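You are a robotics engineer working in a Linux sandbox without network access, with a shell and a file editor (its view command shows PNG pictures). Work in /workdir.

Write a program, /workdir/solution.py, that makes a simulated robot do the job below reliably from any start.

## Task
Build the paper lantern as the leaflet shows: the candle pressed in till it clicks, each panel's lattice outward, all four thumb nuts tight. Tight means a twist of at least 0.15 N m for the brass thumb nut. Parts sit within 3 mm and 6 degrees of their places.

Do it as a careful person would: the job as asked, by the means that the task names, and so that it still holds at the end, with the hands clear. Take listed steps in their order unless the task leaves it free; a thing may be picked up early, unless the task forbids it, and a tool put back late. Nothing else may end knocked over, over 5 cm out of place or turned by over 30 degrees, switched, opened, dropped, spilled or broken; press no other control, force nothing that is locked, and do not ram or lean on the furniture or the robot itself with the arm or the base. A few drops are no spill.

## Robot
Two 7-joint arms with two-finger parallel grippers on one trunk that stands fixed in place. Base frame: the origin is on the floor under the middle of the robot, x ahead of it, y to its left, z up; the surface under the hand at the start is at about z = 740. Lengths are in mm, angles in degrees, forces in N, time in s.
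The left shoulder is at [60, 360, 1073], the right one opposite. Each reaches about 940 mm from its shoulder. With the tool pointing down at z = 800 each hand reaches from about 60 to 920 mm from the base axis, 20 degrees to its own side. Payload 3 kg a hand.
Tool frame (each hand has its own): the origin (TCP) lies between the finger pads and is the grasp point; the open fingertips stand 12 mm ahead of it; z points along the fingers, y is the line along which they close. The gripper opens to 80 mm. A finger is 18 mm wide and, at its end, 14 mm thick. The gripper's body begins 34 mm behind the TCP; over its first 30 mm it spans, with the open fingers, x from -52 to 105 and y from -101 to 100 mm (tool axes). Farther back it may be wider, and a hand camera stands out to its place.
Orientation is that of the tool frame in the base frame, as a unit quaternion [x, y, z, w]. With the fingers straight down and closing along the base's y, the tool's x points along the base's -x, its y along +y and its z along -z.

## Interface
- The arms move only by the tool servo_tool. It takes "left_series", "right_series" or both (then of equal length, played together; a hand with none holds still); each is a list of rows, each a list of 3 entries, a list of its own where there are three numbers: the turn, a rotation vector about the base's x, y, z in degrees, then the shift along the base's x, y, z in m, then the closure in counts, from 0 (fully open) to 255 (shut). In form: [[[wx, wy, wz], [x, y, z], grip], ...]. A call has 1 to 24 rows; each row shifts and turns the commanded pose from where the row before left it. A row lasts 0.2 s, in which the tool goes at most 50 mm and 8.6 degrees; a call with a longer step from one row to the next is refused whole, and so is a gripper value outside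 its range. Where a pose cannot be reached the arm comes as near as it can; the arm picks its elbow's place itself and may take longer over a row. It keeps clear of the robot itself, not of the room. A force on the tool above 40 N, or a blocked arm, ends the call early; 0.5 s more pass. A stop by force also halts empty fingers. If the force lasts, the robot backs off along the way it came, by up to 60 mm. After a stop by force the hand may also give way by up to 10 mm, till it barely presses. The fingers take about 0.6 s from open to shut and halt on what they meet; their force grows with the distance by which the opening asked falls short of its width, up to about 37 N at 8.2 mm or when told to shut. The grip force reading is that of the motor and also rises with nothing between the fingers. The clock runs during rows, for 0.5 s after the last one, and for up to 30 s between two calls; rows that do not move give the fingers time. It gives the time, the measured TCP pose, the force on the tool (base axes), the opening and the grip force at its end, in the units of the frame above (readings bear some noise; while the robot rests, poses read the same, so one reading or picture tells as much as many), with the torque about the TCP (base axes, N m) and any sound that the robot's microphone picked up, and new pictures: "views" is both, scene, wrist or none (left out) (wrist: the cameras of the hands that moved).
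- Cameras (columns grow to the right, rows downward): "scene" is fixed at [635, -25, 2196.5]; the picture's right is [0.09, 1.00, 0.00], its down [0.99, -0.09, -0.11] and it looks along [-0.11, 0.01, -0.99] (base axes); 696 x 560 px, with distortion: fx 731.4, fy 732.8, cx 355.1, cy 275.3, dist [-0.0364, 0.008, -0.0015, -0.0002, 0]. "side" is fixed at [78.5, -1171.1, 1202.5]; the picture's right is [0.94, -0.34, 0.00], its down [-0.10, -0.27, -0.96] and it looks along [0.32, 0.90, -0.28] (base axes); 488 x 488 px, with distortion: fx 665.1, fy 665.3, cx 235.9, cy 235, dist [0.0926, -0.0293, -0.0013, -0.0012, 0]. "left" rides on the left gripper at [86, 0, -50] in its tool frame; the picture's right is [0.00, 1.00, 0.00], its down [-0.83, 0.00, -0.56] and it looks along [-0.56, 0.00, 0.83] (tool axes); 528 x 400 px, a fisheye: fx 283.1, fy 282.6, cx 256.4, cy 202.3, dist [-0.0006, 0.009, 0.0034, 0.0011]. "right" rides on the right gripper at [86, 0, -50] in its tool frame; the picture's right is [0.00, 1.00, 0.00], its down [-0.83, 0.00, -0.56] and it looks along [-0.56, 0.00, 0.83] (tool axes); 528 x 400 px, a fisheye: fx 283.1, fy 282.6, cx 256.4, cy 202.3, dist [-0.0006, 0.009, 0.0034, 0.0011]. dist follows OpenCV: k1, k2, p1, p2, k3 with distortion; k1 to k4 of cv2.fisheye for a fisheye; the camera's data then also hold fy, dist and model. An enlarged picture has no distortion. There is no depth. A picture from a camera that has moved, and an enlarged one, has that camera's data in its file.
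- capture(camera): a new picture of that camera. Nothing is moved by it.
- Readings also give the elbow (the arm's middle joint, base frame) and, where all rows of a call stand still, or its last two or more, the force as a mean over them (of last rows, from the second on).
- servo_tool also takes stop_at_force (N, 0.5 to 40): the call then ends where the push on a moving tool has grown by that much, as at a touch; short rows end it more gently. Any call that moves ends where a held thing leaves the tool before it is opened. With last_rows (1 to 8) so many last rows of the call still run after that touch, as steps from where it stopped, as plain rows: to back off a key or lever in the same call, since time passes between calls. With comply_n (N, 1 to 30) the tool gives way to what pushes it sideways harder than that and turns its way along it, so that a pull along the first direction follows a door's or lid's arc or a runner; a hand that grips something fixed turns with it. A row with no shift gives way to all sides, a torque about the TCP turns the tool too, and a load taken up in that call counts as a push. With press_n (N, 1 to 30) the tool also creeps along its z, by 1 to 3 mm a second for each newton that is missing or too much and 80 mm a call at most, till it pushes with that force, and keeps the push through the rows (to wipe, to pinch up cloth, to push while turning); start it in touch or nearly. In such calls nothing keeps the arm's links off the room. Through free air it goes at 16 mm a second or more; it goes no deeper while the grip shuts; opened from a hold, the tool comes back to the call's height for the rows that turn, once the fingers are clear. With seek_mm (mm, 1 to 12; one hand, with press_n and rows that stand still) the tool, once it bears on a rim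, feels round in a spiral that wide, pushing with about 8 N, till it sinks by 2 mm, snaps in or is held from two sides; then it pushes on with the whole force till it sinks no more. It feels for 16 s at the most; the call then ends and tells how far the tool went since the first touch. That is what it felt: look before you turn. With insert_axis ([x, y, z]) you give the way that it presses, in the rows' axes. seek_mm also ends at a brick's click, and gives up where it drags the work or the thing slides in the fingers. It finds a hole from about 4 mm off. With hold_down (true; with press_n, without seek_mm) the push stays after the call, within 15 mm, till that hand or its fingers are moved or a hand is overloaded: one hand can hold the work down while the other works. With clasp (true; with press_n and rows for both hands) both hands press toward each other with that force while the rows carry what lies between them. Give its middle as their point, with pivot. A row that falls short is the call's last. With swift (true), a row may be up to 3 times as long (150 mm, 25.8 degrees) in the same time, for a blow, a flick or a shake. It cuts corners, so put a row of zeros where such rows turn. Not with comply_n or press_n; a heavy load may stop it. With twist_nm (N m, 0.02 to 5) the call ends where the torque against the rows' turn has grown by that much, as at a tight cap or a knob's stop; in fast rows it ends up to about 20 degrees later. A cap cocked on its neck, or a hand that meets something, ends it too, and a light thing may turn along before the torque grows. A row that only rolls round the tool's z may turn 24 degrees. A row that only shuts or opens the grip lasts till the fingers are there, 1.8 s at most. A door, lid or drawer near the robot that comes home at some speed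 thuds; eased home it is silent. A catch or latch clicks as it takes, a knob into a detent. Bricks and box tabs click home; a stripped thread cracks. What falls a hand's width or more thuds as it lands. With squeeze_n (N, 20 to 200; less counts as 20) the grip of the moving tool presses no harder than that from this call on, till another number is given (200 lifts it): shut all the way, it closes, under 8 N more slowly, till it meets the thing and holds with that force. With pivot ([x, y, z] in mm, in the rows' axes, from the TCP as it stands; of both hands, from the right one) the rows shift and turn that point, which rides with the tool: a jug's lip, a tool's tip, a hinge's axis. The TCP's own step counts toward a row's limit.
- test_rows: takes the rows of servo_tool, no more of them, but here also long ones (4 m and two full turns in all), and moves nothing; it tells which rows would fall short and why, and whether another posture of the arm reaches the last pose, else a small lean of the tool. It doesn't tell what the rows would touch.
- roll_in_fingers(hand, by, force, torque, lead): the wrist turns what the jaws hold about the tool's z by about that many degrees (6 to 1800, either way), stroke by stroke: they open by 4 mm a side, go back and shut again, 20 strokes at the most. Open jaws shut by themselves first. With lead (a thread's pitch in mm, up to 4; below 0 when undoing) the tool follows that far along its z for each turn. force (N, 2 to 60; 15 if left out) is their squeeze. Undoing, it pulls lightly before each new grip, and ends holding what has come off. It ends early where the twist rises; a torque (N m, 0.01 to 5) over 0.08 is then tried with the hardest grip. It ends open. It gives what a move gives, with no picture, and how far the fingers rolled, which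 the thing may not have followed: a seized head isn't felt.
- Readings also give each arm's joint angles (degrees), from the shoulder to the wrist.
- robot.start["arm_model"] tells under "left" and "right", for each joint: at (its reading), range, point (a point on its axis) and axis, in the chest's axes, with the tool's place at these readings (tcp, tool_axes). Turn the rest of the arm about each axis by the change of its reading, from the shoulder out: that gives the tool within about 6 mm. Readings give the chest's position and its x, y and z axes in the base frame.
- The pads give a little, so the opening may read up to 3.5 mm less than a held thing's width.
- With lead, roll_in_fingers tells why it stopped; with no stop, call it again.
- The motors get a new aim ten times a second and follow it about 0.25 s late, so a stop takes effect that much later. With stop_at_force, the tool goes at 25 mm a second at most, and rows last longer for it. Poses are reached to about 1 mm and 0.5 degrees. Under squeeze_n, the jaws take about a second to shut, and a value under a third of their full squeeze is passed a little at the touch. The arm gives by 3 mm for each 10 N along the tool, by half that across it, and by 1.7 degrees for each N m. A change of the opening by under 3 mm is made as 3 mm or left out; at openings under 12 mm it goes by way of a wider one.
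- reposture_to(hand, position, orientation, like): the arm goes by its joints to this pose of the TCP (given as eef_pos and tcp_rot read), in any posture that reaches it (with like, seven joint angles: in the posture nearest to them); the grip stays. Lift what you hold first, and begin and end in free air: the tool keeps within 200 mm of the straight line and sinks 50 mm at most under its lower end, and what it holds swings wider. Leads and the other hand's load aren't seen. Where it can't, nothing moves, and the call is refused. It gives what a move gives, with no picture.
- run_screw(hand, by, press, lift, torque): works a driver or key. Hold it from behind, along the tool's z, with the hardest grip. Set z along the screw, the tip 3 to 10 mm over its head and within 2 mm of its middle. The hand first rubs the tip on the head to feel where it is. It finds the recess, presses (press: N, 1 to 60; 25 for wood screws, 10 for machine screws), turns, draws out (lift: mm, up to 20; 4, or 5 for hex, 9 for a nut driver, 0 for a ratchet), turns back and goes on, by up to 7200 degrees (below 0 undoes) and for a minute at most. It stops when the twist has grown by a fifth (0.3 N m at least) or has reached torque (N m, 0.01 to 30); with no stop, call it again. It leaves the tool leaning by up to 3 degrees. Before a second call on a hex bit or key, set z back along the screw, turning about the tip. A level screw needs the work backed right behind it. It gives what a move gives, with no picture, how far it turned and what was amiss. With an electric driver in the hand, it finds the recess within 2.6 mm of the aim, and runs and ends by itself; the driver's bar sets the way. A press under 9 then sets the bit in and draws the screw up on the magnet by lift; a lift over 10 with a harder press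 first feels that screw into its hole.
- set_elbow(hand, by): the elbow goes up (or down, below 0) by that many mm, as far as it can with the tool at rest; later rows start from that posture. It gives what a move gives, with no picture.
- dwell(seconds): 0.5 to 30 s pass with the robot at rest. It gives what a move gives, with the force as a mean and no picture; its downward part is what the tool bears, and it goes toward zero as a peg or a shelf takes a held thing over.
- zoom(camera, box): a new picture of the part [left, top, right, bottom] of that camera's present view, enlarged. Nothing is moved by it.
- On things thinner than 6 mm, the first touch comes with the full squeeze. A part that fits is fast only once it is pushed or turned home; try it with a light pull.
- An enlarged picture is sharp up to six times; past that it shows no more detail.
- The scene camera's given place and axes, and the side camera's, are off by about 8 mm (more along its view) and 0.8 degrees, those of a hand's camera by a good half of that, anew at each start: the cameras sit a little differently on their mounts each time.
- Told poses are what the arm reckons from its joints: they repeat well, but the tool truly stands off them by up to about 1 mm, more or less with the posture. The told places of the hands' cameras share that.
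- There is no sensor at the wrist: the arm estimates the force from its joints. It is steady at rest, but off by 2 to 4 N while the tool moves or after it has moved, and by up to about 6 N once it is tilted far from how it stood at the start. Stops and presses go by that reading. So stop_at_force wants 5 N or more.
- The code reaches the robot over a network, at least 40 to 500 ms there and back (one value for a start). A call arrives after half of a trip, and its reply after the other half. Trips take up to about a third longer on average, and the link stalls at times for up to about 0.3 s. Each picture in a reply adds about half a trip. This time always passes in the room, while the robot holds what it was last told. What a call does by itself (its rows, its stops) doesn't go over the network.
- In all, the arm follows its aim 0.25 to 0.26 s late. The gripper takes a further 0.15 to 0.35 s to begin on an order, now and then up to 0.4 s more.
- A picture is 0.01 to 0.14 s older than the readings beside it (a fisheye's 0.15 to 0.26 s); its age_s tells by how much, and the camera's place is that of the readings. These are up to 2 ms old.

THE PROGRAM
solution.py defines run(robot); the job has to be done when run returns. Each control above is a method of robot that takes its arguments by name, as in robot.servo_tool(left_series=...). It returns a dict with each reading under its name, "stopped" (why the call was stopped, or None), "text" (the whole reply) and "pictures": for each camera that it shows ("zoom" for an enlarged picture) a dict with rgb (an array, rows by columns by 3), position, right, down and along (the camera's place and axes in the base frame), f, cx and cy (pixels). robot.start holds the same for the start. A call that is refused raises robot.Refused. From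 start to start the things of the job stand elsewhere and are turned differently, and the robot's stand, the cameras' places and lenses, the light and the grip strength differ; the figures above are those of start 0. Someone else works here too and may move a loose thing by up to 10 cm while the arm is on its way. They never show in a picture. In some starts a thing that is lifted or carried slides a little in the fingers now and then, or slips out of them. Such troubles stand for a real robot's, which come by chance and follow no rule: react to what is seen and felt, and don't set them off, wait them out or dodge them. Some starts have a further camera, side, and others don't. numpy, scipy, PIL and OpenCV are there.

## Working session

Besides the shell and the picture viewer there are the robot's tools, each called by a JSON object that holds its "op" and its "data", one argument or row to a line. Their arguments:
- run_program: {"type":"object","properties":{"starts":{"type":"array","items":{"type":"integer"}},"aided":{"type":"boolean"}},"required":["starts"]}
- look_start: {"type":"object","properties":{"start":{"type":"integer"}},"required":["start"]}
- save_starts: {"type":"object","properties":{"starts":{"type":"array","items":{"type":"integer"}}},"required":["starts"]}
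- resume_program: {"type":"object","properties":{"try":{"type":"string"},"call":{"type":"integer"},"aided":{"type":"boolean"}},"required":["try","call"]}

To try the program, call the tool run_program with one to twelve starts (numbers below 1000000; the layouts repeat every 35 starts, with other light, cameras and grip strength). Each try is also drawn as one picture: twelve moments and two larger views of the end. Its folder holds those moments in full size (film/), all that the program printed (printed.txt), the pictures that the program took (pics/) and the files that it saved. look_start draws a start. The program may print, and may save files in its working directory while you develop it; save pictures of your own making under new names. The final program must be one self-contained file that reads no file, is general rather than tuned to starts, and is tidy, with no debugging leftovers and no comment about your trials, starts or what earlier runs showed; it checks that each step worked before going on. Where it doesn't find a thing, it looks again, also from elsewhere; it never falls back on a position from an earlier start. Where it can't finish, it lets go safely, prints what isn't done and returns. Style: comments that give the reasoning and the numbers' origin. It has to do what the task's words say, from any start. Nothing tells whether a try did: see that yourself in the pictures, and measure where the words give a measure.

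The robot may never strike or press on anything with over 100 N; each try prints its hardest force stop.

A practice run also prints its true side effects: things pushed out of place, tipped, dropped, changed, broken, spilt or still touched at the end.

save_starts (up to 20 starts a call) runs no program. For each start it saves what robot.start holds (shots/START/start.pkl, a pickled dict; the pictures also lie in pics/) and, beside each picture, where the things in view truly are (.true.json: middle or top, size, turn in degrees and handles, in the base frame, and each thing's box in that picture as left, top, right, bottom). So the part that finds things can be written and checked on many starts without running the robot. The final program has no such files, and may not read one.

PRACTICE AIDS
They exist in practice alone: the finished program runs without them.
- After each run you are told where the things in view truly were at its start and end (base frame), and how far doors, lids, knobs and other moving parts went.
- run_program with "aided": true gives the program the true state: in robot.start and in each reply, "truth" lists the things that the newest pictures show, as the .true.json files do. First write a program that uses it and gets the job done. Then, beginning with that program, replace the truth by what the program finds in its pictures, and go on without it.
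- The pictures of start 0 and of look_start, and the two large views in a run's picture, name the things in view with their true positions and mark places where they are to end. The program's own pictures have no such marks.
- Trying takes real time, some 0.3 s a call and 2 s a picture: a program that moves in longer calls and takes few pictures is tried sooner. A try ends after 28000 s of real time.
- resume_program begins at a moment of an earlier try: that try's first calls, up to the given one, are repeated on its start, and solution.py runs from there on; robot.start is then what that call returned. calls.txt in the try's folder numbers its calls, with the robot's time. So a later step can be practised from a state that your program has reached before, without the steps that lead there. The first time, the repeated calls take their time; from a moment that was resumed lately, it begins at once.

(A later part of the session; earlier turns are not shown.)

```bash
cd /workdir && cat src/c_vision.py && cat src/i_lantern.py
```

```text
# ---------------------------------------------------------------------------------------------
# Finding things by their colours
# ---------------------------------------------------------------------------------------------

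CELL = 5.0
GRID = np.stack(np.meshgrid(np.arange(200, 1150, CELL), np.arange(-800, 800, CELL), indexing="ij"), -1)


def grid_at(height):
    return np.concatenate([GRID, np.full((*GRID.shape[:2], 1), height)], -1)


def cell_at(points):
    index = np.round((points[..., :2] - GRID[0, 0]) / CELL).clip(0, np.array(GRID.shape[:2]) - 1)
    return tuple(index.astype(int).T)


def cells_near(point, radius):
    return np.linalg.norm(GRID - point[:2], axis=-1) < radius


def material_map(views, things, material, height):
    """For each cell of the table: the views' summed chances of that material at that height,
    and how many views show the cell past the known things."""
    total, count = np.zeros(GRID.shape[:2]), np.zeros(GRID.shape[:2])
    for view in views:
        rows, columns, shown = view.look_up(grid_at(height), view.uncovered(things))
        total += view.materials[rows, columns, material] * shown
        count += shown
    return total, count


def appearance(view, group):
    """Sample points of the group as this view would see it, and of the table right around it:
    their places, materials and weights. Small patches weigh more than their area."""
    origin = view.camera[:3, 3]
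    corners = np.concatenate([thing.corners() for thing in group])
    shadow = origin + (corners - origin) * ((origin[2] - TABLE) / np.maximum(origin[2] - corners[:, 2:], 20))
    askew = pose(yaw=yaw_of(group[0].pose) + 17)   # so that no row of samples runs along an edge
    shadow = apply(inverse(askew), shadow)
    low, high = shadow.min(0) - 10, shadow.max(0) + 10
    step = np.sqrt(np.prod((high - low)[:2]) / 900)
    x, y = np.meshgrid(np.arange(low[0], high[0], step), np.arange(low[1], high[1], step))
    spots = apply(askew, np.c_[x.ravel(), y.ravel(), np.full(x.size, TABLE)])
    rays = unit(spots - origin)
    material, reach = cast(origin, rays, group)
    hit = np.isfinite(reach)
    used = ndimage.binary_dilation(hit.reshape(x.shape), iterations=max(2, int(7 / step))).ravel()
    spots[hit] = origin + rays[hit] * reach[hit, None]
    weights = np.bincount(material[used])[material[used]] ** -0.5
    return spots[used], material[used], weights / weights.sum()


def match(views, masks, group, shifts):
    """How well the group, shifted over the table by each of these, suits the views: 0 to 1."""
    total, seen = 0.05, 0.15   # a place that no view shows scores a third
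    for view, uncovered in zip(views, masks):
        points, material, weights = appearance(view, group)
        rows, columns, shown = view.look_up(points + shifts[:, None], uncovered)
        total = total + (view.materials[rows, columns, material] * shown) @ weights
        seen = seen + shown @ weights
    return total / seen


def settle_on(views, masks, group, radius, symmetry):
    """Moves the group to its best match within that radius, in ever finer steps; gives the score."""
    thing = group[0]
    turns = np.arange(-symmetry / 2, symmetry / 2, 15.0) if symmetry else [0]
    for step in (radius / 4, radius / 10, min(radius / 24, 1.5)):
        span = np.arange(-4, 5) * step if step > radius / 5 else np.arange(-2, 3) * step
        shifts = np.array([(x, y, 0) for x in span for y in span])
        middle, start, best = pose(*thing.corners().mean(0)), thing.pose, (-1, None)
        for turn in turns:
            thing.pose = middle @ pose(yaw=turn) @ inverse(middle) @ start
            scores = match(views, masks, group, shifts)
            if scores.max() > best[0]:
                best = scores.max(), pose(*shifts[scores.argmax()]) @ thing.pose
        thing.pose = best[1]
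        if symmetry:
            turns = np.arange(-2, 3) * (turns[1] - turns[0]) / 3
    return best[0]


# Per kind: the material that gives it away and that material's height over the table, the size
# of the patch, and the turn after which the thing looks the same (0: any).
CLUES = {
    "post stand": (PALE, 28, 100, 90), "panel stand": (PALE, 26, 130, 180), "base": (DARK, 30, 130, 90),
    "frame": (DARK, 14, 150, 90), "candle": (WHITE, 25, 35, 180), "nut": (BRASS, 13, 20, 0),
    "post": (WOOD, 15, 50, 180), "panel": (WHITE, 4, 100, 180),
}


def search(views, group, others, where):
    """Moves the group to one place among these cells after another whose colours suit it, the most
    promising first. On a thing they suit to 0.45 or more, and on most others to less than 0.3."""
    thing = group[0]
    material, height, size, symmetry = CLUES[thing.kind]
    total, count = material_map(views, others, material, TABLE + height)
    green, green_count = material_map(views, others, GREEN, TABLE)
    # A likely place has much of the material, and table all around it.
    green = (green + 0.07) / (green_count + 0.1)
    inner, outer = int(1.6 * size / CELL), int(1.6 * size / CELL) + 6
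    ring = ((outer ** 2 * ndimage.uniform_filter(green, outer) - inner ** 2 * ndimage.uniform_filter(green, inner))
            / (outer ** 2 - inner ** 2)).clip(0)
    promise = ndimage.uniform_filter(total / (count + 0.1), int(size / CELL)) * ring ** 2 * where
    masks = [view.uncovered(others) for view in views]
    start, middle = thing.pose, thing.corners().mean(0)
    for _ in range(8):
        if promise.max() < 0.02:
            return
        spot = GRID[np.unravel_index(promise.argmax(), promise.shape)]
        promise[cells_near(spot, 0.6 * size)] = 0
        thing.pose = pose(*(spot - middle[:2])) @ start
        score = settle_on(views, masks, group, 0.45 * size, symmetry)
        score *= (np.sqrt(ring) * where)[cell_at(thing.middle())]
        promise[cells_near(thing.middle(), 0.5 * size)] = 0
        if score > 0.3:
            yield score


def hunt(views, surprises, thing, rest, where, aloft):
    """Moves a fallen thing to where, among these cells, it best explains colours that nothing else
    does, by breeding from random poses; gives the score, up to 1 for each view. rest: a pose in
    which it can lie on the table. aloft: whether it may also lie higher, or lean."""
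    random = np.random.default_rng(0)
    corners = np.concatenate([solid.corners for solid in thing.solids])
    centre = (corners.min(0) + corners.max(0)) / 2
    solids = [solid for solid in thing.solids if solid.material != BLACK]
    points = np.concatenate([solid.edge_points + (0.2 * (solid.corners.mean(0) - solid.edge_points)).clip(-3, 3)
                             for solid in solids]) - centre
    materials = np.concatenate([np.full(len(solid.edge_points), solid.material) for solid in solids])
    chosen = random.permutation(len(points))[:48]
    points, materials, corners = points[chosen], materials[chosen], corners - centre

    def rate(genes):
        """A pose's genes: x, y, yaw; its lean about x and y, and the height of its lowest corner."""
        turns = Rotation.from_euler("zxy", genes[:, 2:5], degrees=True).as_matrix() @ rest[:3, :3]
        places = np.c_[genes[:, :2], TABLE + np.abs(genes[:, 5]) - (turns[:, 2] @ corners.T).min(1)]
        cloud = places[:, None] + points @ turns.transpose(0, 2, 1)
        scores = -np.linalg.norm(genes[:, 3:] / (300, 300, 1000), axis=1) - 9 * ~where[cell_at(places)]
        for view, (surprise, reach) in zip(views, surprises):
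            rows, columns, shown = view.look_up(cloud, reach > 0)
            shown &= reach[rows, columns] > np.linalg.norm(cloud - view.camera[:3, 3], axis=-1) - 3
            scores += (surprise[rows, columns, materials] * shown).mean(1)
        return scores, turns, places

    free, count = np.repeat([1, aloft], 3), int(np.clip(3 * where.sum(), 3000, 30000))
    genes = random.uniform((-3, -3, 0, -45, -45, 0), (3, 3, 360, 45, 45, 190), (count, 6)) * free
    genes[::2, 3:] = 0
    genes[:, :2] += random.choice(GRID[where], count)
    for step in np.geomspace(8, 0.4, 20):
        genes = genes[np.argsort(-rate(genes)[0])[:60]]
        genes = np.r_[genes, np.repeat(genes, 6, 0) + random.normal(0, step, (360, 6)) * free * (random.random((360, 6)) < 0.6)]
    scores, turns, places = rate(genes[:1])
    found = pose(*places[0])
    found[:3, :3] = turns[0]
    thing.pose = found @ pose(*-centre)
    return scores[0]


# ---------------------------------------------------------------------------------------------
# Measuring things by their edges
# ---------------------------------------------------------------------------------------------

PROFILE = np.arange(-15, 16)


def find_edges(view, points, tangents, things, span):
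    """For the model's edge points that this view shows between two materials: their indices,
    their directions across the edge in the picture, pixels per mm, and where the picture has
    such an edge within span mm (with a weight, 0 where it has none)."""
    origin = view.camera[:3, 3]
    index = np.flatnonzero(view.shows(view.project(points)))
    across = np.cross(tangents[index], unit(points[index] - origin))
    slanted = np.linalg.norm(across, axis=1) > 0.15
    index, across = index[slanted], unit(across[slanted])
    first, first_reach = view.cast(points[index] - 0.04 * across, things)
    second, second_reach = view.cast(points[index] + 0.04 * across, things)
    nearest = np.minimum(first_reach, second_reach) - np.linalg.norm(points[index] - origin, axis=1)
    usable = (first != second) & (first != HAND) & (second != HAND) & (np.abs(nearest) < 4.0)
    index, across, first, second = index[usable], across[usable], first[usable], second[usable]
    if not len(index):
        return None
    pixels = view.project(points[index])
    along = unit(view.project(points[index] + 0.5 * tangents[index]) - pixels)
    normal = view.project(points[index] + across) - pixels
    normal -= along * (normal * along).sum(1, keepdims=True)
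    scale = np.linalg.norm(normal, axis=1)
    normal = unit(normal)
    step = np.maximum(span * scale / 12, 0.8)
    line = pixels[:, None] + normal[:, None] * (step[:, None] * PROFILE)[..., None]
    colours = np.mean([view.colours(line + k * along[:, None]) for k in (-2, -1, 0, 1, 2)], axis=0)
    # An edge is a peak of the colour's change, with the first material before it and the second after.
    change = np.linalg.norm(colours[:, 2:] - colours[:, :-2], axis=2)
    odds = np.log(likelihoods(colours) + 0.3)
    rows = np.arange(len(index))
    verdict = odds[rows, :, first] - odds[rows, :, second]
    plausible = np.clip((verdict[:, :-6] - verdict[:, 6:]) / 3 - 0.2, 0, 1)
    before, peak, after = change[:, 1:-3], change[:, 2:-2], change[:, 3:-1]
    offsets = step[:, None] * PROFILE[3:-3]
    nearness = np.exp(-0.5 * (offsets / np.maximum(0.7 * span * scale, 1.5)[:, None]) ** 2)
    merit = np.sqrt(peak) * plausible * nearness * (peak >= before) * (peak > after) * (peak > 5)
    merit *= view.shows(line[:, :-6]) & view.shows(line[:, 6:])
    best = merit.argmax(1)
    before, peak, after = before[rows, best], peak[rows, best], after[rows, best]
    found = offsets[rows, best] + step * 0.5 * (after - before) / np.maximum(2 * peak - before - after, 1e-3)
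    weight = (merit[rows, best] > 0.3) * plausible[rows, best] * np.minimum(peak / 20, 1)
    return index, normal, scale, pixels + normal * (found * (weight > 0))[:, None], weight


def fit(views, unknowns, things, span, parts=None):
    """Moves things till their edges lie on those in the views; gives each part's share that do.

    unknowns: for each thing to move, how far it may be off along and about the axes of its own
    frame, or of a pose given as a third entry. things: all that may hide them or lie behind them.
    parts: the things whose edges count, if not the unknowns.
    """
    parts = parts or [unknown[0] for unknown in unknowns]
    things = list({id(thing): thing for thing in [*parts, *things]}.values())
    owner = np.concatenate([np.full(len(part.edge_points), k) for k, part in enumerate(parts)])
    movers = [(thing, thing.place, inverse(thing.pose) @ about[0] if about else np.eye(4))
              for thing, _, *about in unknowns]
    freedom = np.concatenate([unknown[1] for unknown in unknowns]).astype(float)
    basis = np.diag(freedom)[freedom > 0]
    change = np.zeros(len(basis))

    def move(amounts):
        for (thing, start, about), (x, y, z, roll, pitch, yaw) in zip(movers, (amounts @ basis).reshape(-1, 6)):
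            thing.place = start @ about @ pose(x, y, z, yaw, pitch, roll) @ inverse(about)
        return np.concatenate([apply(part.pose, part.edge_points) for part in parts])

    def misses(amounts):
        points = move(amounts)
        return np.concatenate([((view.project(points[index]) - target) * normal).sum(1) / scale
                               for view, (index, normal, scale, target, _) in seen])

    for span in np.geomspace(span, 0.5, max(2, int(np.log2(span) + 3))):
        points = move(change)
        tangents = np.concatenate([part.edge_tangents @ part.pose[:3, :3].T for part in parts])
        seen = [(view, find_edges(view, points, tangents, things, span)) for view in views]
        seen = [(view, edges) for view, edges in seen if edges is not None]
        if not seen:
            return np.zeros(len(parts))
        index, scale, weight = (np.concatenate([edges[k] for _, edges in seen]) for k in (0, 2, 4))
        noise = np.hypot(0.1, 0.4 / scale)
        for _ in range(4):
            miss = misses(change)
            slope = np.stack([(misses(change + 0.01 * e) - miss) / 0.01 for e in np.eye(len(basis))], 1)
            trust = weight / noise ** 2 / (1 + (miss / np.hypot(1.5 * noise, span / 4)) ** 2) ** 2
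            # Neighbouring samples err alike, so a part's count as no more than 40 for each view.
            trust *= np.minimum(1, 40 * len(seen) / np.bincount(owner[index])[owner[index]])
            change -= np.linalg.solve(slope.T @ (trust[:, None] * slope) + np.eye(len(basis)),
                                      slope.T @ (trust * miss) + change)
    agree = (weight > 0) & (np.abs(misses(change)) < 0.3 + 2.5 * noise)
    return np.bincount(owner[index], agree, len(parts)) / np.maximum(np.bincount(owner[index], None, len(parts)), 8)


# ---------------------------------------------------------------------------------------------
# Which way round a part is
# ---------------------------------------------------------------------------------------------


def brightness(view, points, things):
    """The picture's log brightness at these points, nan where something hides them."""
    pixels = view.project(points)
    hidden = view.cast(points, things)[1] < np.linalg.norm(points - view.camera[:3, 3], axis=1) - 0.5
    return np.where(view.shows(pixels) & ~hidden, np.log(view.colours(pixels[None])[0].mean(1) + 4), np.nan)


def contrast(view, frame, marks, flank, things):
    """How much brighter (or darker, below 0) these marks are than both of what lies flank mm to
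< truncated lines 272-350 >
...):
        """Takes one of these parts to a vacant place; gives the arm, which still holds it, the part and its seat."""
        kind = things[0].kind
        try:
            arm, thing, seat = self.take(things, GRIPS[kind], self.vacant(kind, places, self.base))
        except NoWay:
            self.rearrange(things)
            raise Detour from None
        self.put(arm, thing, seat)
        return arm, thing, seat

    def rearrange(self, things):
        """Brings one of these parts a step nearer to where and how it can be taken for fitting."""
        kind = things[0].kind
        upright = [thing for thing in things if tilt_of(thing.pose) < 45]
        if (self.count("post") and distance(self.base.pose, self.work_spot) > 40
                and all(thing.holder or distance(thing.pose, self.work_spot) > 190 for thing in things)):
            self.drag(self.base, (self.work_spot - self.base.pose)[:3, 3])
        elif kind in ("post", "panel"):
            for thing in things:   # how they lean is measured anew on the next approach
                thing.settle()
            raise NoWay(f"no grip takes the {kind} to its place")
        else:
            try:
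                if kind == "nut" and not upright:
                    self.tip_up(things[0])
                else:
                    self.move_aside(upright or things[:1])
            except NoWay:
                self.draw_lantern_off((upright or things)[0])

    def finish(self, arm, thing, seat):
        """Lets go. A picture, from here or else from another side, then has to show the part in its
        seat, well within the task's 3 mm and 6 degrees. A nut goes where its stud leans."""
        self.release(arm, thing, seat)
        for turn in (None, -60, 40):
            if turn == 40:   # the lantern may have been shifted
                self.find_again(arm, self.base)
            if turn is not None:
                self.go(arm, arm.lookout(thing.middle(), turn, 1020, 120))
            if (self.inspect(arm, thing) and distance(thing.pose, seat.pose) < (5 if thing.kind == "nut" else 2.5)
                    and np.linalg.norm(turn_between(thing.pose, seat.pose)) < 5):
                self.fitted.append(thing)
                return
        self.miss(thing)
        raise Setback(f"the {thing.kind} is not seen in its place")

    def clear_work_spot(self, kinds, radius):
        """Moves such parts away that lie this near to it; gives one that can't be moved, if any."""
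        for thing in self.things:
            if thing.kind in kinds and distance(thing.pose, self.work_spot) < radius + 20 * (thing.kind == "candle"):
                try:
                    self.move_aside([thing])
                except NoWay:
                    return thing
        return None

    def place_base(self):
        """The base is carried to where there is room to build on it."""
        stuck = []
        while not stuck or stuck[-1] is not None:
            self.work_spot = self.choose_work_spot(stuck)
            stuck.append(self.clear_work_spot(("nut", "candle"), 125))
            if stuck[-1] in stuck[:-1]:
                raise Setback("there is no room for the lantern")
        arm, *_ = self.carry([self.base], GRIPS["base"], lambda arm, thing: [Seat(self.work_spot)])
        if not self.inspect(arm, self.base):
            self.find_again(arm, self.base)
        for arm in sorted(self.arms, key=lambda other: other is not arm):
            self.calibrate(self.use(arm))
        self.fitted.append(self.base)
        self.clear_work_spot(("nut",), 175)   # beside the finished lantern the hand would have no room

    def fit_candle(self):
        candle, = self.of_kind("candle")
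        if tilt_of(candle.pose) > 45:
            arm = self.use(self.nearest_arm(candle.pose))
            # From right over its middle both ends are in sight, if the hand leans back; far away,
            # the camera gets there with the hand turned round.
            turns = (0, -90, 80) if distance(candle.pose, pose(*arm.shoulder)) < 700 else (-180, -140, -195)
            turn = self.look_over(arm, candle, wick_turn, [(turn, 975, 0, -15) for turn in turns])
            candle.pose = candle.pose @ pose(z=CANDLE_LENGTH / 2, roll=turn) @ pose(z=-CANDLE_LENGTH / 2)
        if candle.holder is None:
            arm, _, seat = self.fit_part([candle], [pose(z=CANDLE_SEAT, yaw=yaw) for yaw in ALL_ROUND])
            self.release(arm, candle, seat)
        self.press_candle(self.use(self.nearest_arm(candle.pose)), candle)

    def press_candle(self, arm, candle):
        """With the fingertips, which stay apart for the wick, harder each time till it clicks."""
        arm.open_to(10)
        self.go(arm, arm.lookout(candle.middle(), 0, TABLE + CANDLE_SEAT + CANDLE_LENGTH + 50))
        if not self.inspect(arm, candle):
            self.miss(candle)
            raise Setback("the candle is not seen in its cup")
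        if not any(other.clicked for other in self.arms):
            top = apply(candle.pose, (0, 0, CANDLE_LENGTH))
            touch = tool(*top[:2], top[2] + 12, tool_yaw(arm.aim))
            arm.steer_to(raised(touch, 10), tolerance=1)
            for force, slow in ((18, 30), (26, 30), (34, 30), (34, 0)):
                if not arm.clicked:
                    arm.sink_to(raised(touch, -16), force, slow)
            self.rise(arm, 50)
            if not arm.clicked:
                raise Setback("the candle did not click")
        candle.settle()
        self.fitted.append(candle)

    def stand_post_up(self, post):
        """Into any hole and any way round, from where it is then taken like the others."""
        stand, = self.of_kind("post stand")
        holes = self.vacant("post", [place @ pose(yaw=90 * k) for place in POST_HOLES for k in range(4)], stand)
        sockets = self.vacant("post", [pose(PITCH * i, PITCH * j, BASE_TOP, 90 * k) for i, j in CORNERS for k in range(4)], self.base)
        try:
            self.carry([post], UPRIGHTING, lambda *args: holes(*args) + sockets(*args))
        except NoWay:
            self.move_aside([post], UPRIGHTING)

    def standing(self, kind, stand_up):
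        """The posts or panels that stand ready. One that has fallen is stood up first, as it may lie
        in the way. If it can't be got at, the others go before it, which may make room."""
        ready = [thing for thing in self.loose(kind) if thing.holder]
        for thing in self.loose(kind):
            if thing not in ready:
                try:
                    stand_up(thing)
                except NoWay:
                    if ready and not thing.aloft:
                        continue
                    self.draw_lantern_off(thing)
                raise Detour
        return ready

    def fit_post(self):
        places = [pose(PITCH * i, PITCH * j, BASE_TOP, np.degrees(np.arctan2(-j, -i)) - 45) for i, j in CORNERS]
        self.finish(*self.fit_part(self.standing("post", self.stand_post_up), places))

    def sort_out_panels(self):
        """Sees which face of each panel bears the lattice, from before the stand."""
        stand, *panels = self.group(self.of_kind("panel stand")[0])
        arm = self.use(self.nearest_arm(stand.pose))
        self.go(arm, arm.lookout(stand.middle(), 0, 1050, 240))
        view = arm.zoom(np.concatenate([thing.corners() for thing in panels or [stand]]))
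        seen = self.measure([view], stand)
        # A view is judged with the poses that were measured in it.
        turns = [lattice_turn([view], panel, self.things) if seen else None for panel in panels]
        for panel, turn in zip(panels, turns):
            if turn is None:
                turn = self.look_over(arm, panel, lattice_turn, [(turn, 1020, 200) for turn in (-50, 50, -100)])
            panel.turn_round(turn)
        self.panels_sorted = True

    def fit_panel(self):
        panels = self.standing("panel", self.stand_panel_up)
        if not self.panels_sorted:
            self.sort_out_panels()
        self.finish(*self.fit_part(panels, [pose(yaw=90 * k) @ pose(0, -PITCH, BASE_TOP) for k in range(4)]))

    def fit_frame(self):
        self.finish(*self.fit_part(self.loose("frame"), [pose(z=FRAME_SEAT, yaw=90 * k) for k in range(4)]))

    def fit_nut(self):
        """A nut that has caught its thread is never lifted again: it would pull the post out."""
        if not self.loose("nut"):
            self.overview = self.look_around()
            self.add(Thing("nut", pose(z=TABLE)))
        nut = next((nut for nut in self.loose("nut") if nut.holder is self.base), None)
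        if nut is None:
            places = [pose(PITCH * i, PITCH * j, NUT_SEAT, yaw) for i, j in CORNERS for yaw in (0, 120, 240)]
            arm, nut, seat = self.fit_part(self.loose("nut"), places)
            nut.sit(seat)
        else:
            arm, seat = self.use(self.nearest_arm(nut.pose)), Seat(nut.home, self.base)
            over = tool(*nut.pose[:2, 3], TABLE + NUT_SEAT + 40, arm.heading(nut.pose))
            arm.open_to(40)
            self.go(arm, over)
            arm.sink_to(raised(over, -20), 6)
        self.tighten(arm, nut)
        self.finish(arm, nut, seat)

    def tighten(self, arm, nut):
        """The nut stands five turns over the frame, and the fingers slip a little as they roll it.
        Rolling doesn't feel a nut that is tight already, so the twist is measured whenever it may be."""
        for turns in range(2, 16, 2):
            stopped = arm.roll(720, ROLLED_TIGHT)
            if "nothing" in stopped:
                self.miss(nut)
                raise Lost("the nut has left its stud")
            self.centre_on(arm, nut, max(6.5 - turns, 0))
            if (stopped or turns >= 6) and self.bears_twist(arm, nut):
                return
        raise Setback("the nut doesn't get tight")

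    def centre_on(self, arm, nut, height):
        """The hand drifts as it rolls, may shift the lantern, and may end half a turn round. This
        brings it back over the nut, which should be about that high over the frame, down to where
        the nut will end, and to where the last joint has room for a stroke."""
        frame, = self.of_kind("frame")
        nut.place = raised(pose(*nut.place[:2, 3], NUT_SEAT), height)
        start = self.base.place, nut.place
        unknowns = [(self.base, (1.5, 1.5, 0, 0, 0, 0.3)), (nut, (1, 1, 2, 0, 0, 0))]
        if fit([arm.zoom(nut.corners(), 30)], unknowns, self.things, 5, [nut, frame])[0] < SEEN:
            self.base.place, nut.place = start
        target = tool(*nut.pose[:2, 3], TABLE + NUT_SEAT + 16, arm.heading(nut.pose) + 40 - 45 * arm.side)
        arm.open_to(self.grip.opening)
        arm.travel(arm.across(arm.aim, target, np.zeros(2)))
        arm.steer_to(target, tolerance=0.6)

    def bears_twist(self, arm, nut):
        """Turns the nut on with the hardest grip, under which the pads slip at about 0.3 N m. The
        joints' own friction is taken out by the same turn in the air. A loose nut reads 0.05 N m
        or less; in between, it is tried again."""
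        for count in range(4):
            if count:
                self.centre_on(arm, nut, 0)
            in_air = arm.twist_in_steps(7)
            arm.open_to(0, squeeze_n=200)
            twist = arm.twist_in_steps(11) - in_air
            arm.open_to(self.grip.opening)
            if not 0.06 < twist < TIGHT:
                break
        return twist >= TIGHT

    def build(self):
        self.attempt(self.survey, lambda: self.surveyed, 3)
        self.attempt(self.make_way, lambda: self.way_made, 4)
        for kind, count, step in (("base", 1, self.place_base), ("candle", 1, self.fit_candle),
                                  ("post", 4, self.fit_post), ("panel", 4, self.fit_panel),
                                  ("frame", 1, self.fit_frame), ("nut", 4, self.fit_nut)):
            self.attempt(step, lambda: self.count(kind) == count, 3 * count + 6)

    def count(self, kind):
        return sum(thing.kind == kind for thing in self.fitted)

    def attempt(self, step, done, tries):
        while not done():
            if tries <= 0:
                raise GiveUp("a step failed again and again")
            try:
                self.free_hands()
                step()
            except Detour:
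                tries -= 0.25
            except (Setback, self.robot.Refused) as setback:
                print("Setback:", setback)
                tries -= 1

    def free_hands(self):
        """After a setback: finds what has been dropped, puts back what is held, and rises clear."""
        for arm in self.arms:
            thing = self.load(arm)
            if thing is not None and not self.holds(arm):
                self.miss(thing)
                arm.open_to(self.grip.opening)
            elif thing is not None:
                self.rise_clear(arm)
                self.put(arm, thing, self.origin)
                self.release(arm, thing, self.origin)
            elif arm.closure == 255:
                arm.open_to(min(arm.opening + 14, 80))
            self.rise_clear(arm)
            if arm.wound_up():
                self.park(arm)
        for thing in self.missing():
            if not self.look_for(thing):
                raise GiveUp(f"the {thing.kind} that has fallen is not to be seen")

    def let_go(self, arm):
        """What is still held is lowered onto a free patch of the table and left there."""
        thing = self.load(arm)
        if thing is not None and self.holds(arm):
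            self.rise_clear(arm)
            edge, low, tall = self.clearance(thing)
            reach = np.linalg.norm(GRID - arm.shoulder[:2], axis=-1)
            merit = np.min([edge, low, tall - 40, reach - 300, 750 - reach], 0)
            self.go(arm, pose(*GRID[np.unravel_index(merit.argmax(), merit.shape)] - thing.middle()[:2]) @ arm.aim)
            arm.sink_to(raised(arm.aim, TABLE - 5 - thing.corners()[:, 2].min()), 6)
            arm.open_to(self.grip.opening)
        if thing is not None:
            thing.hand_to(None)

    def leave(self):
        for arm in self.arms:
            try:
                self.let_go(arm)
                self.rise_clear(arm)
                self.park(arm)
            except (Setback, self.robot.Refused) as setback:
                print("Setback:", setback)

    def report(self):
        missing = [f"{count - self.count(kind)} of {count} {name}" for kind, count, name in
                   (("candle", 1, "candle"), ("post", 4, "posts"), ("panel", 4, "panels"), ("frame", 1, "top frame"),
                    ("nut", 4, "thumb nuts")) if self.count(kind) < count]
        print("Not done, left to fit: " + ", ".join(missing) if missing else "The lantern is built.")


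def run(robot):
    lantern = Lantern(robot)
    try:
        lantern.build()
    except (GiveUp, Setback, robot.Refused) as reason:
        print("Giving up:", reason)
    lantern.leave()
    lantern.report()
```

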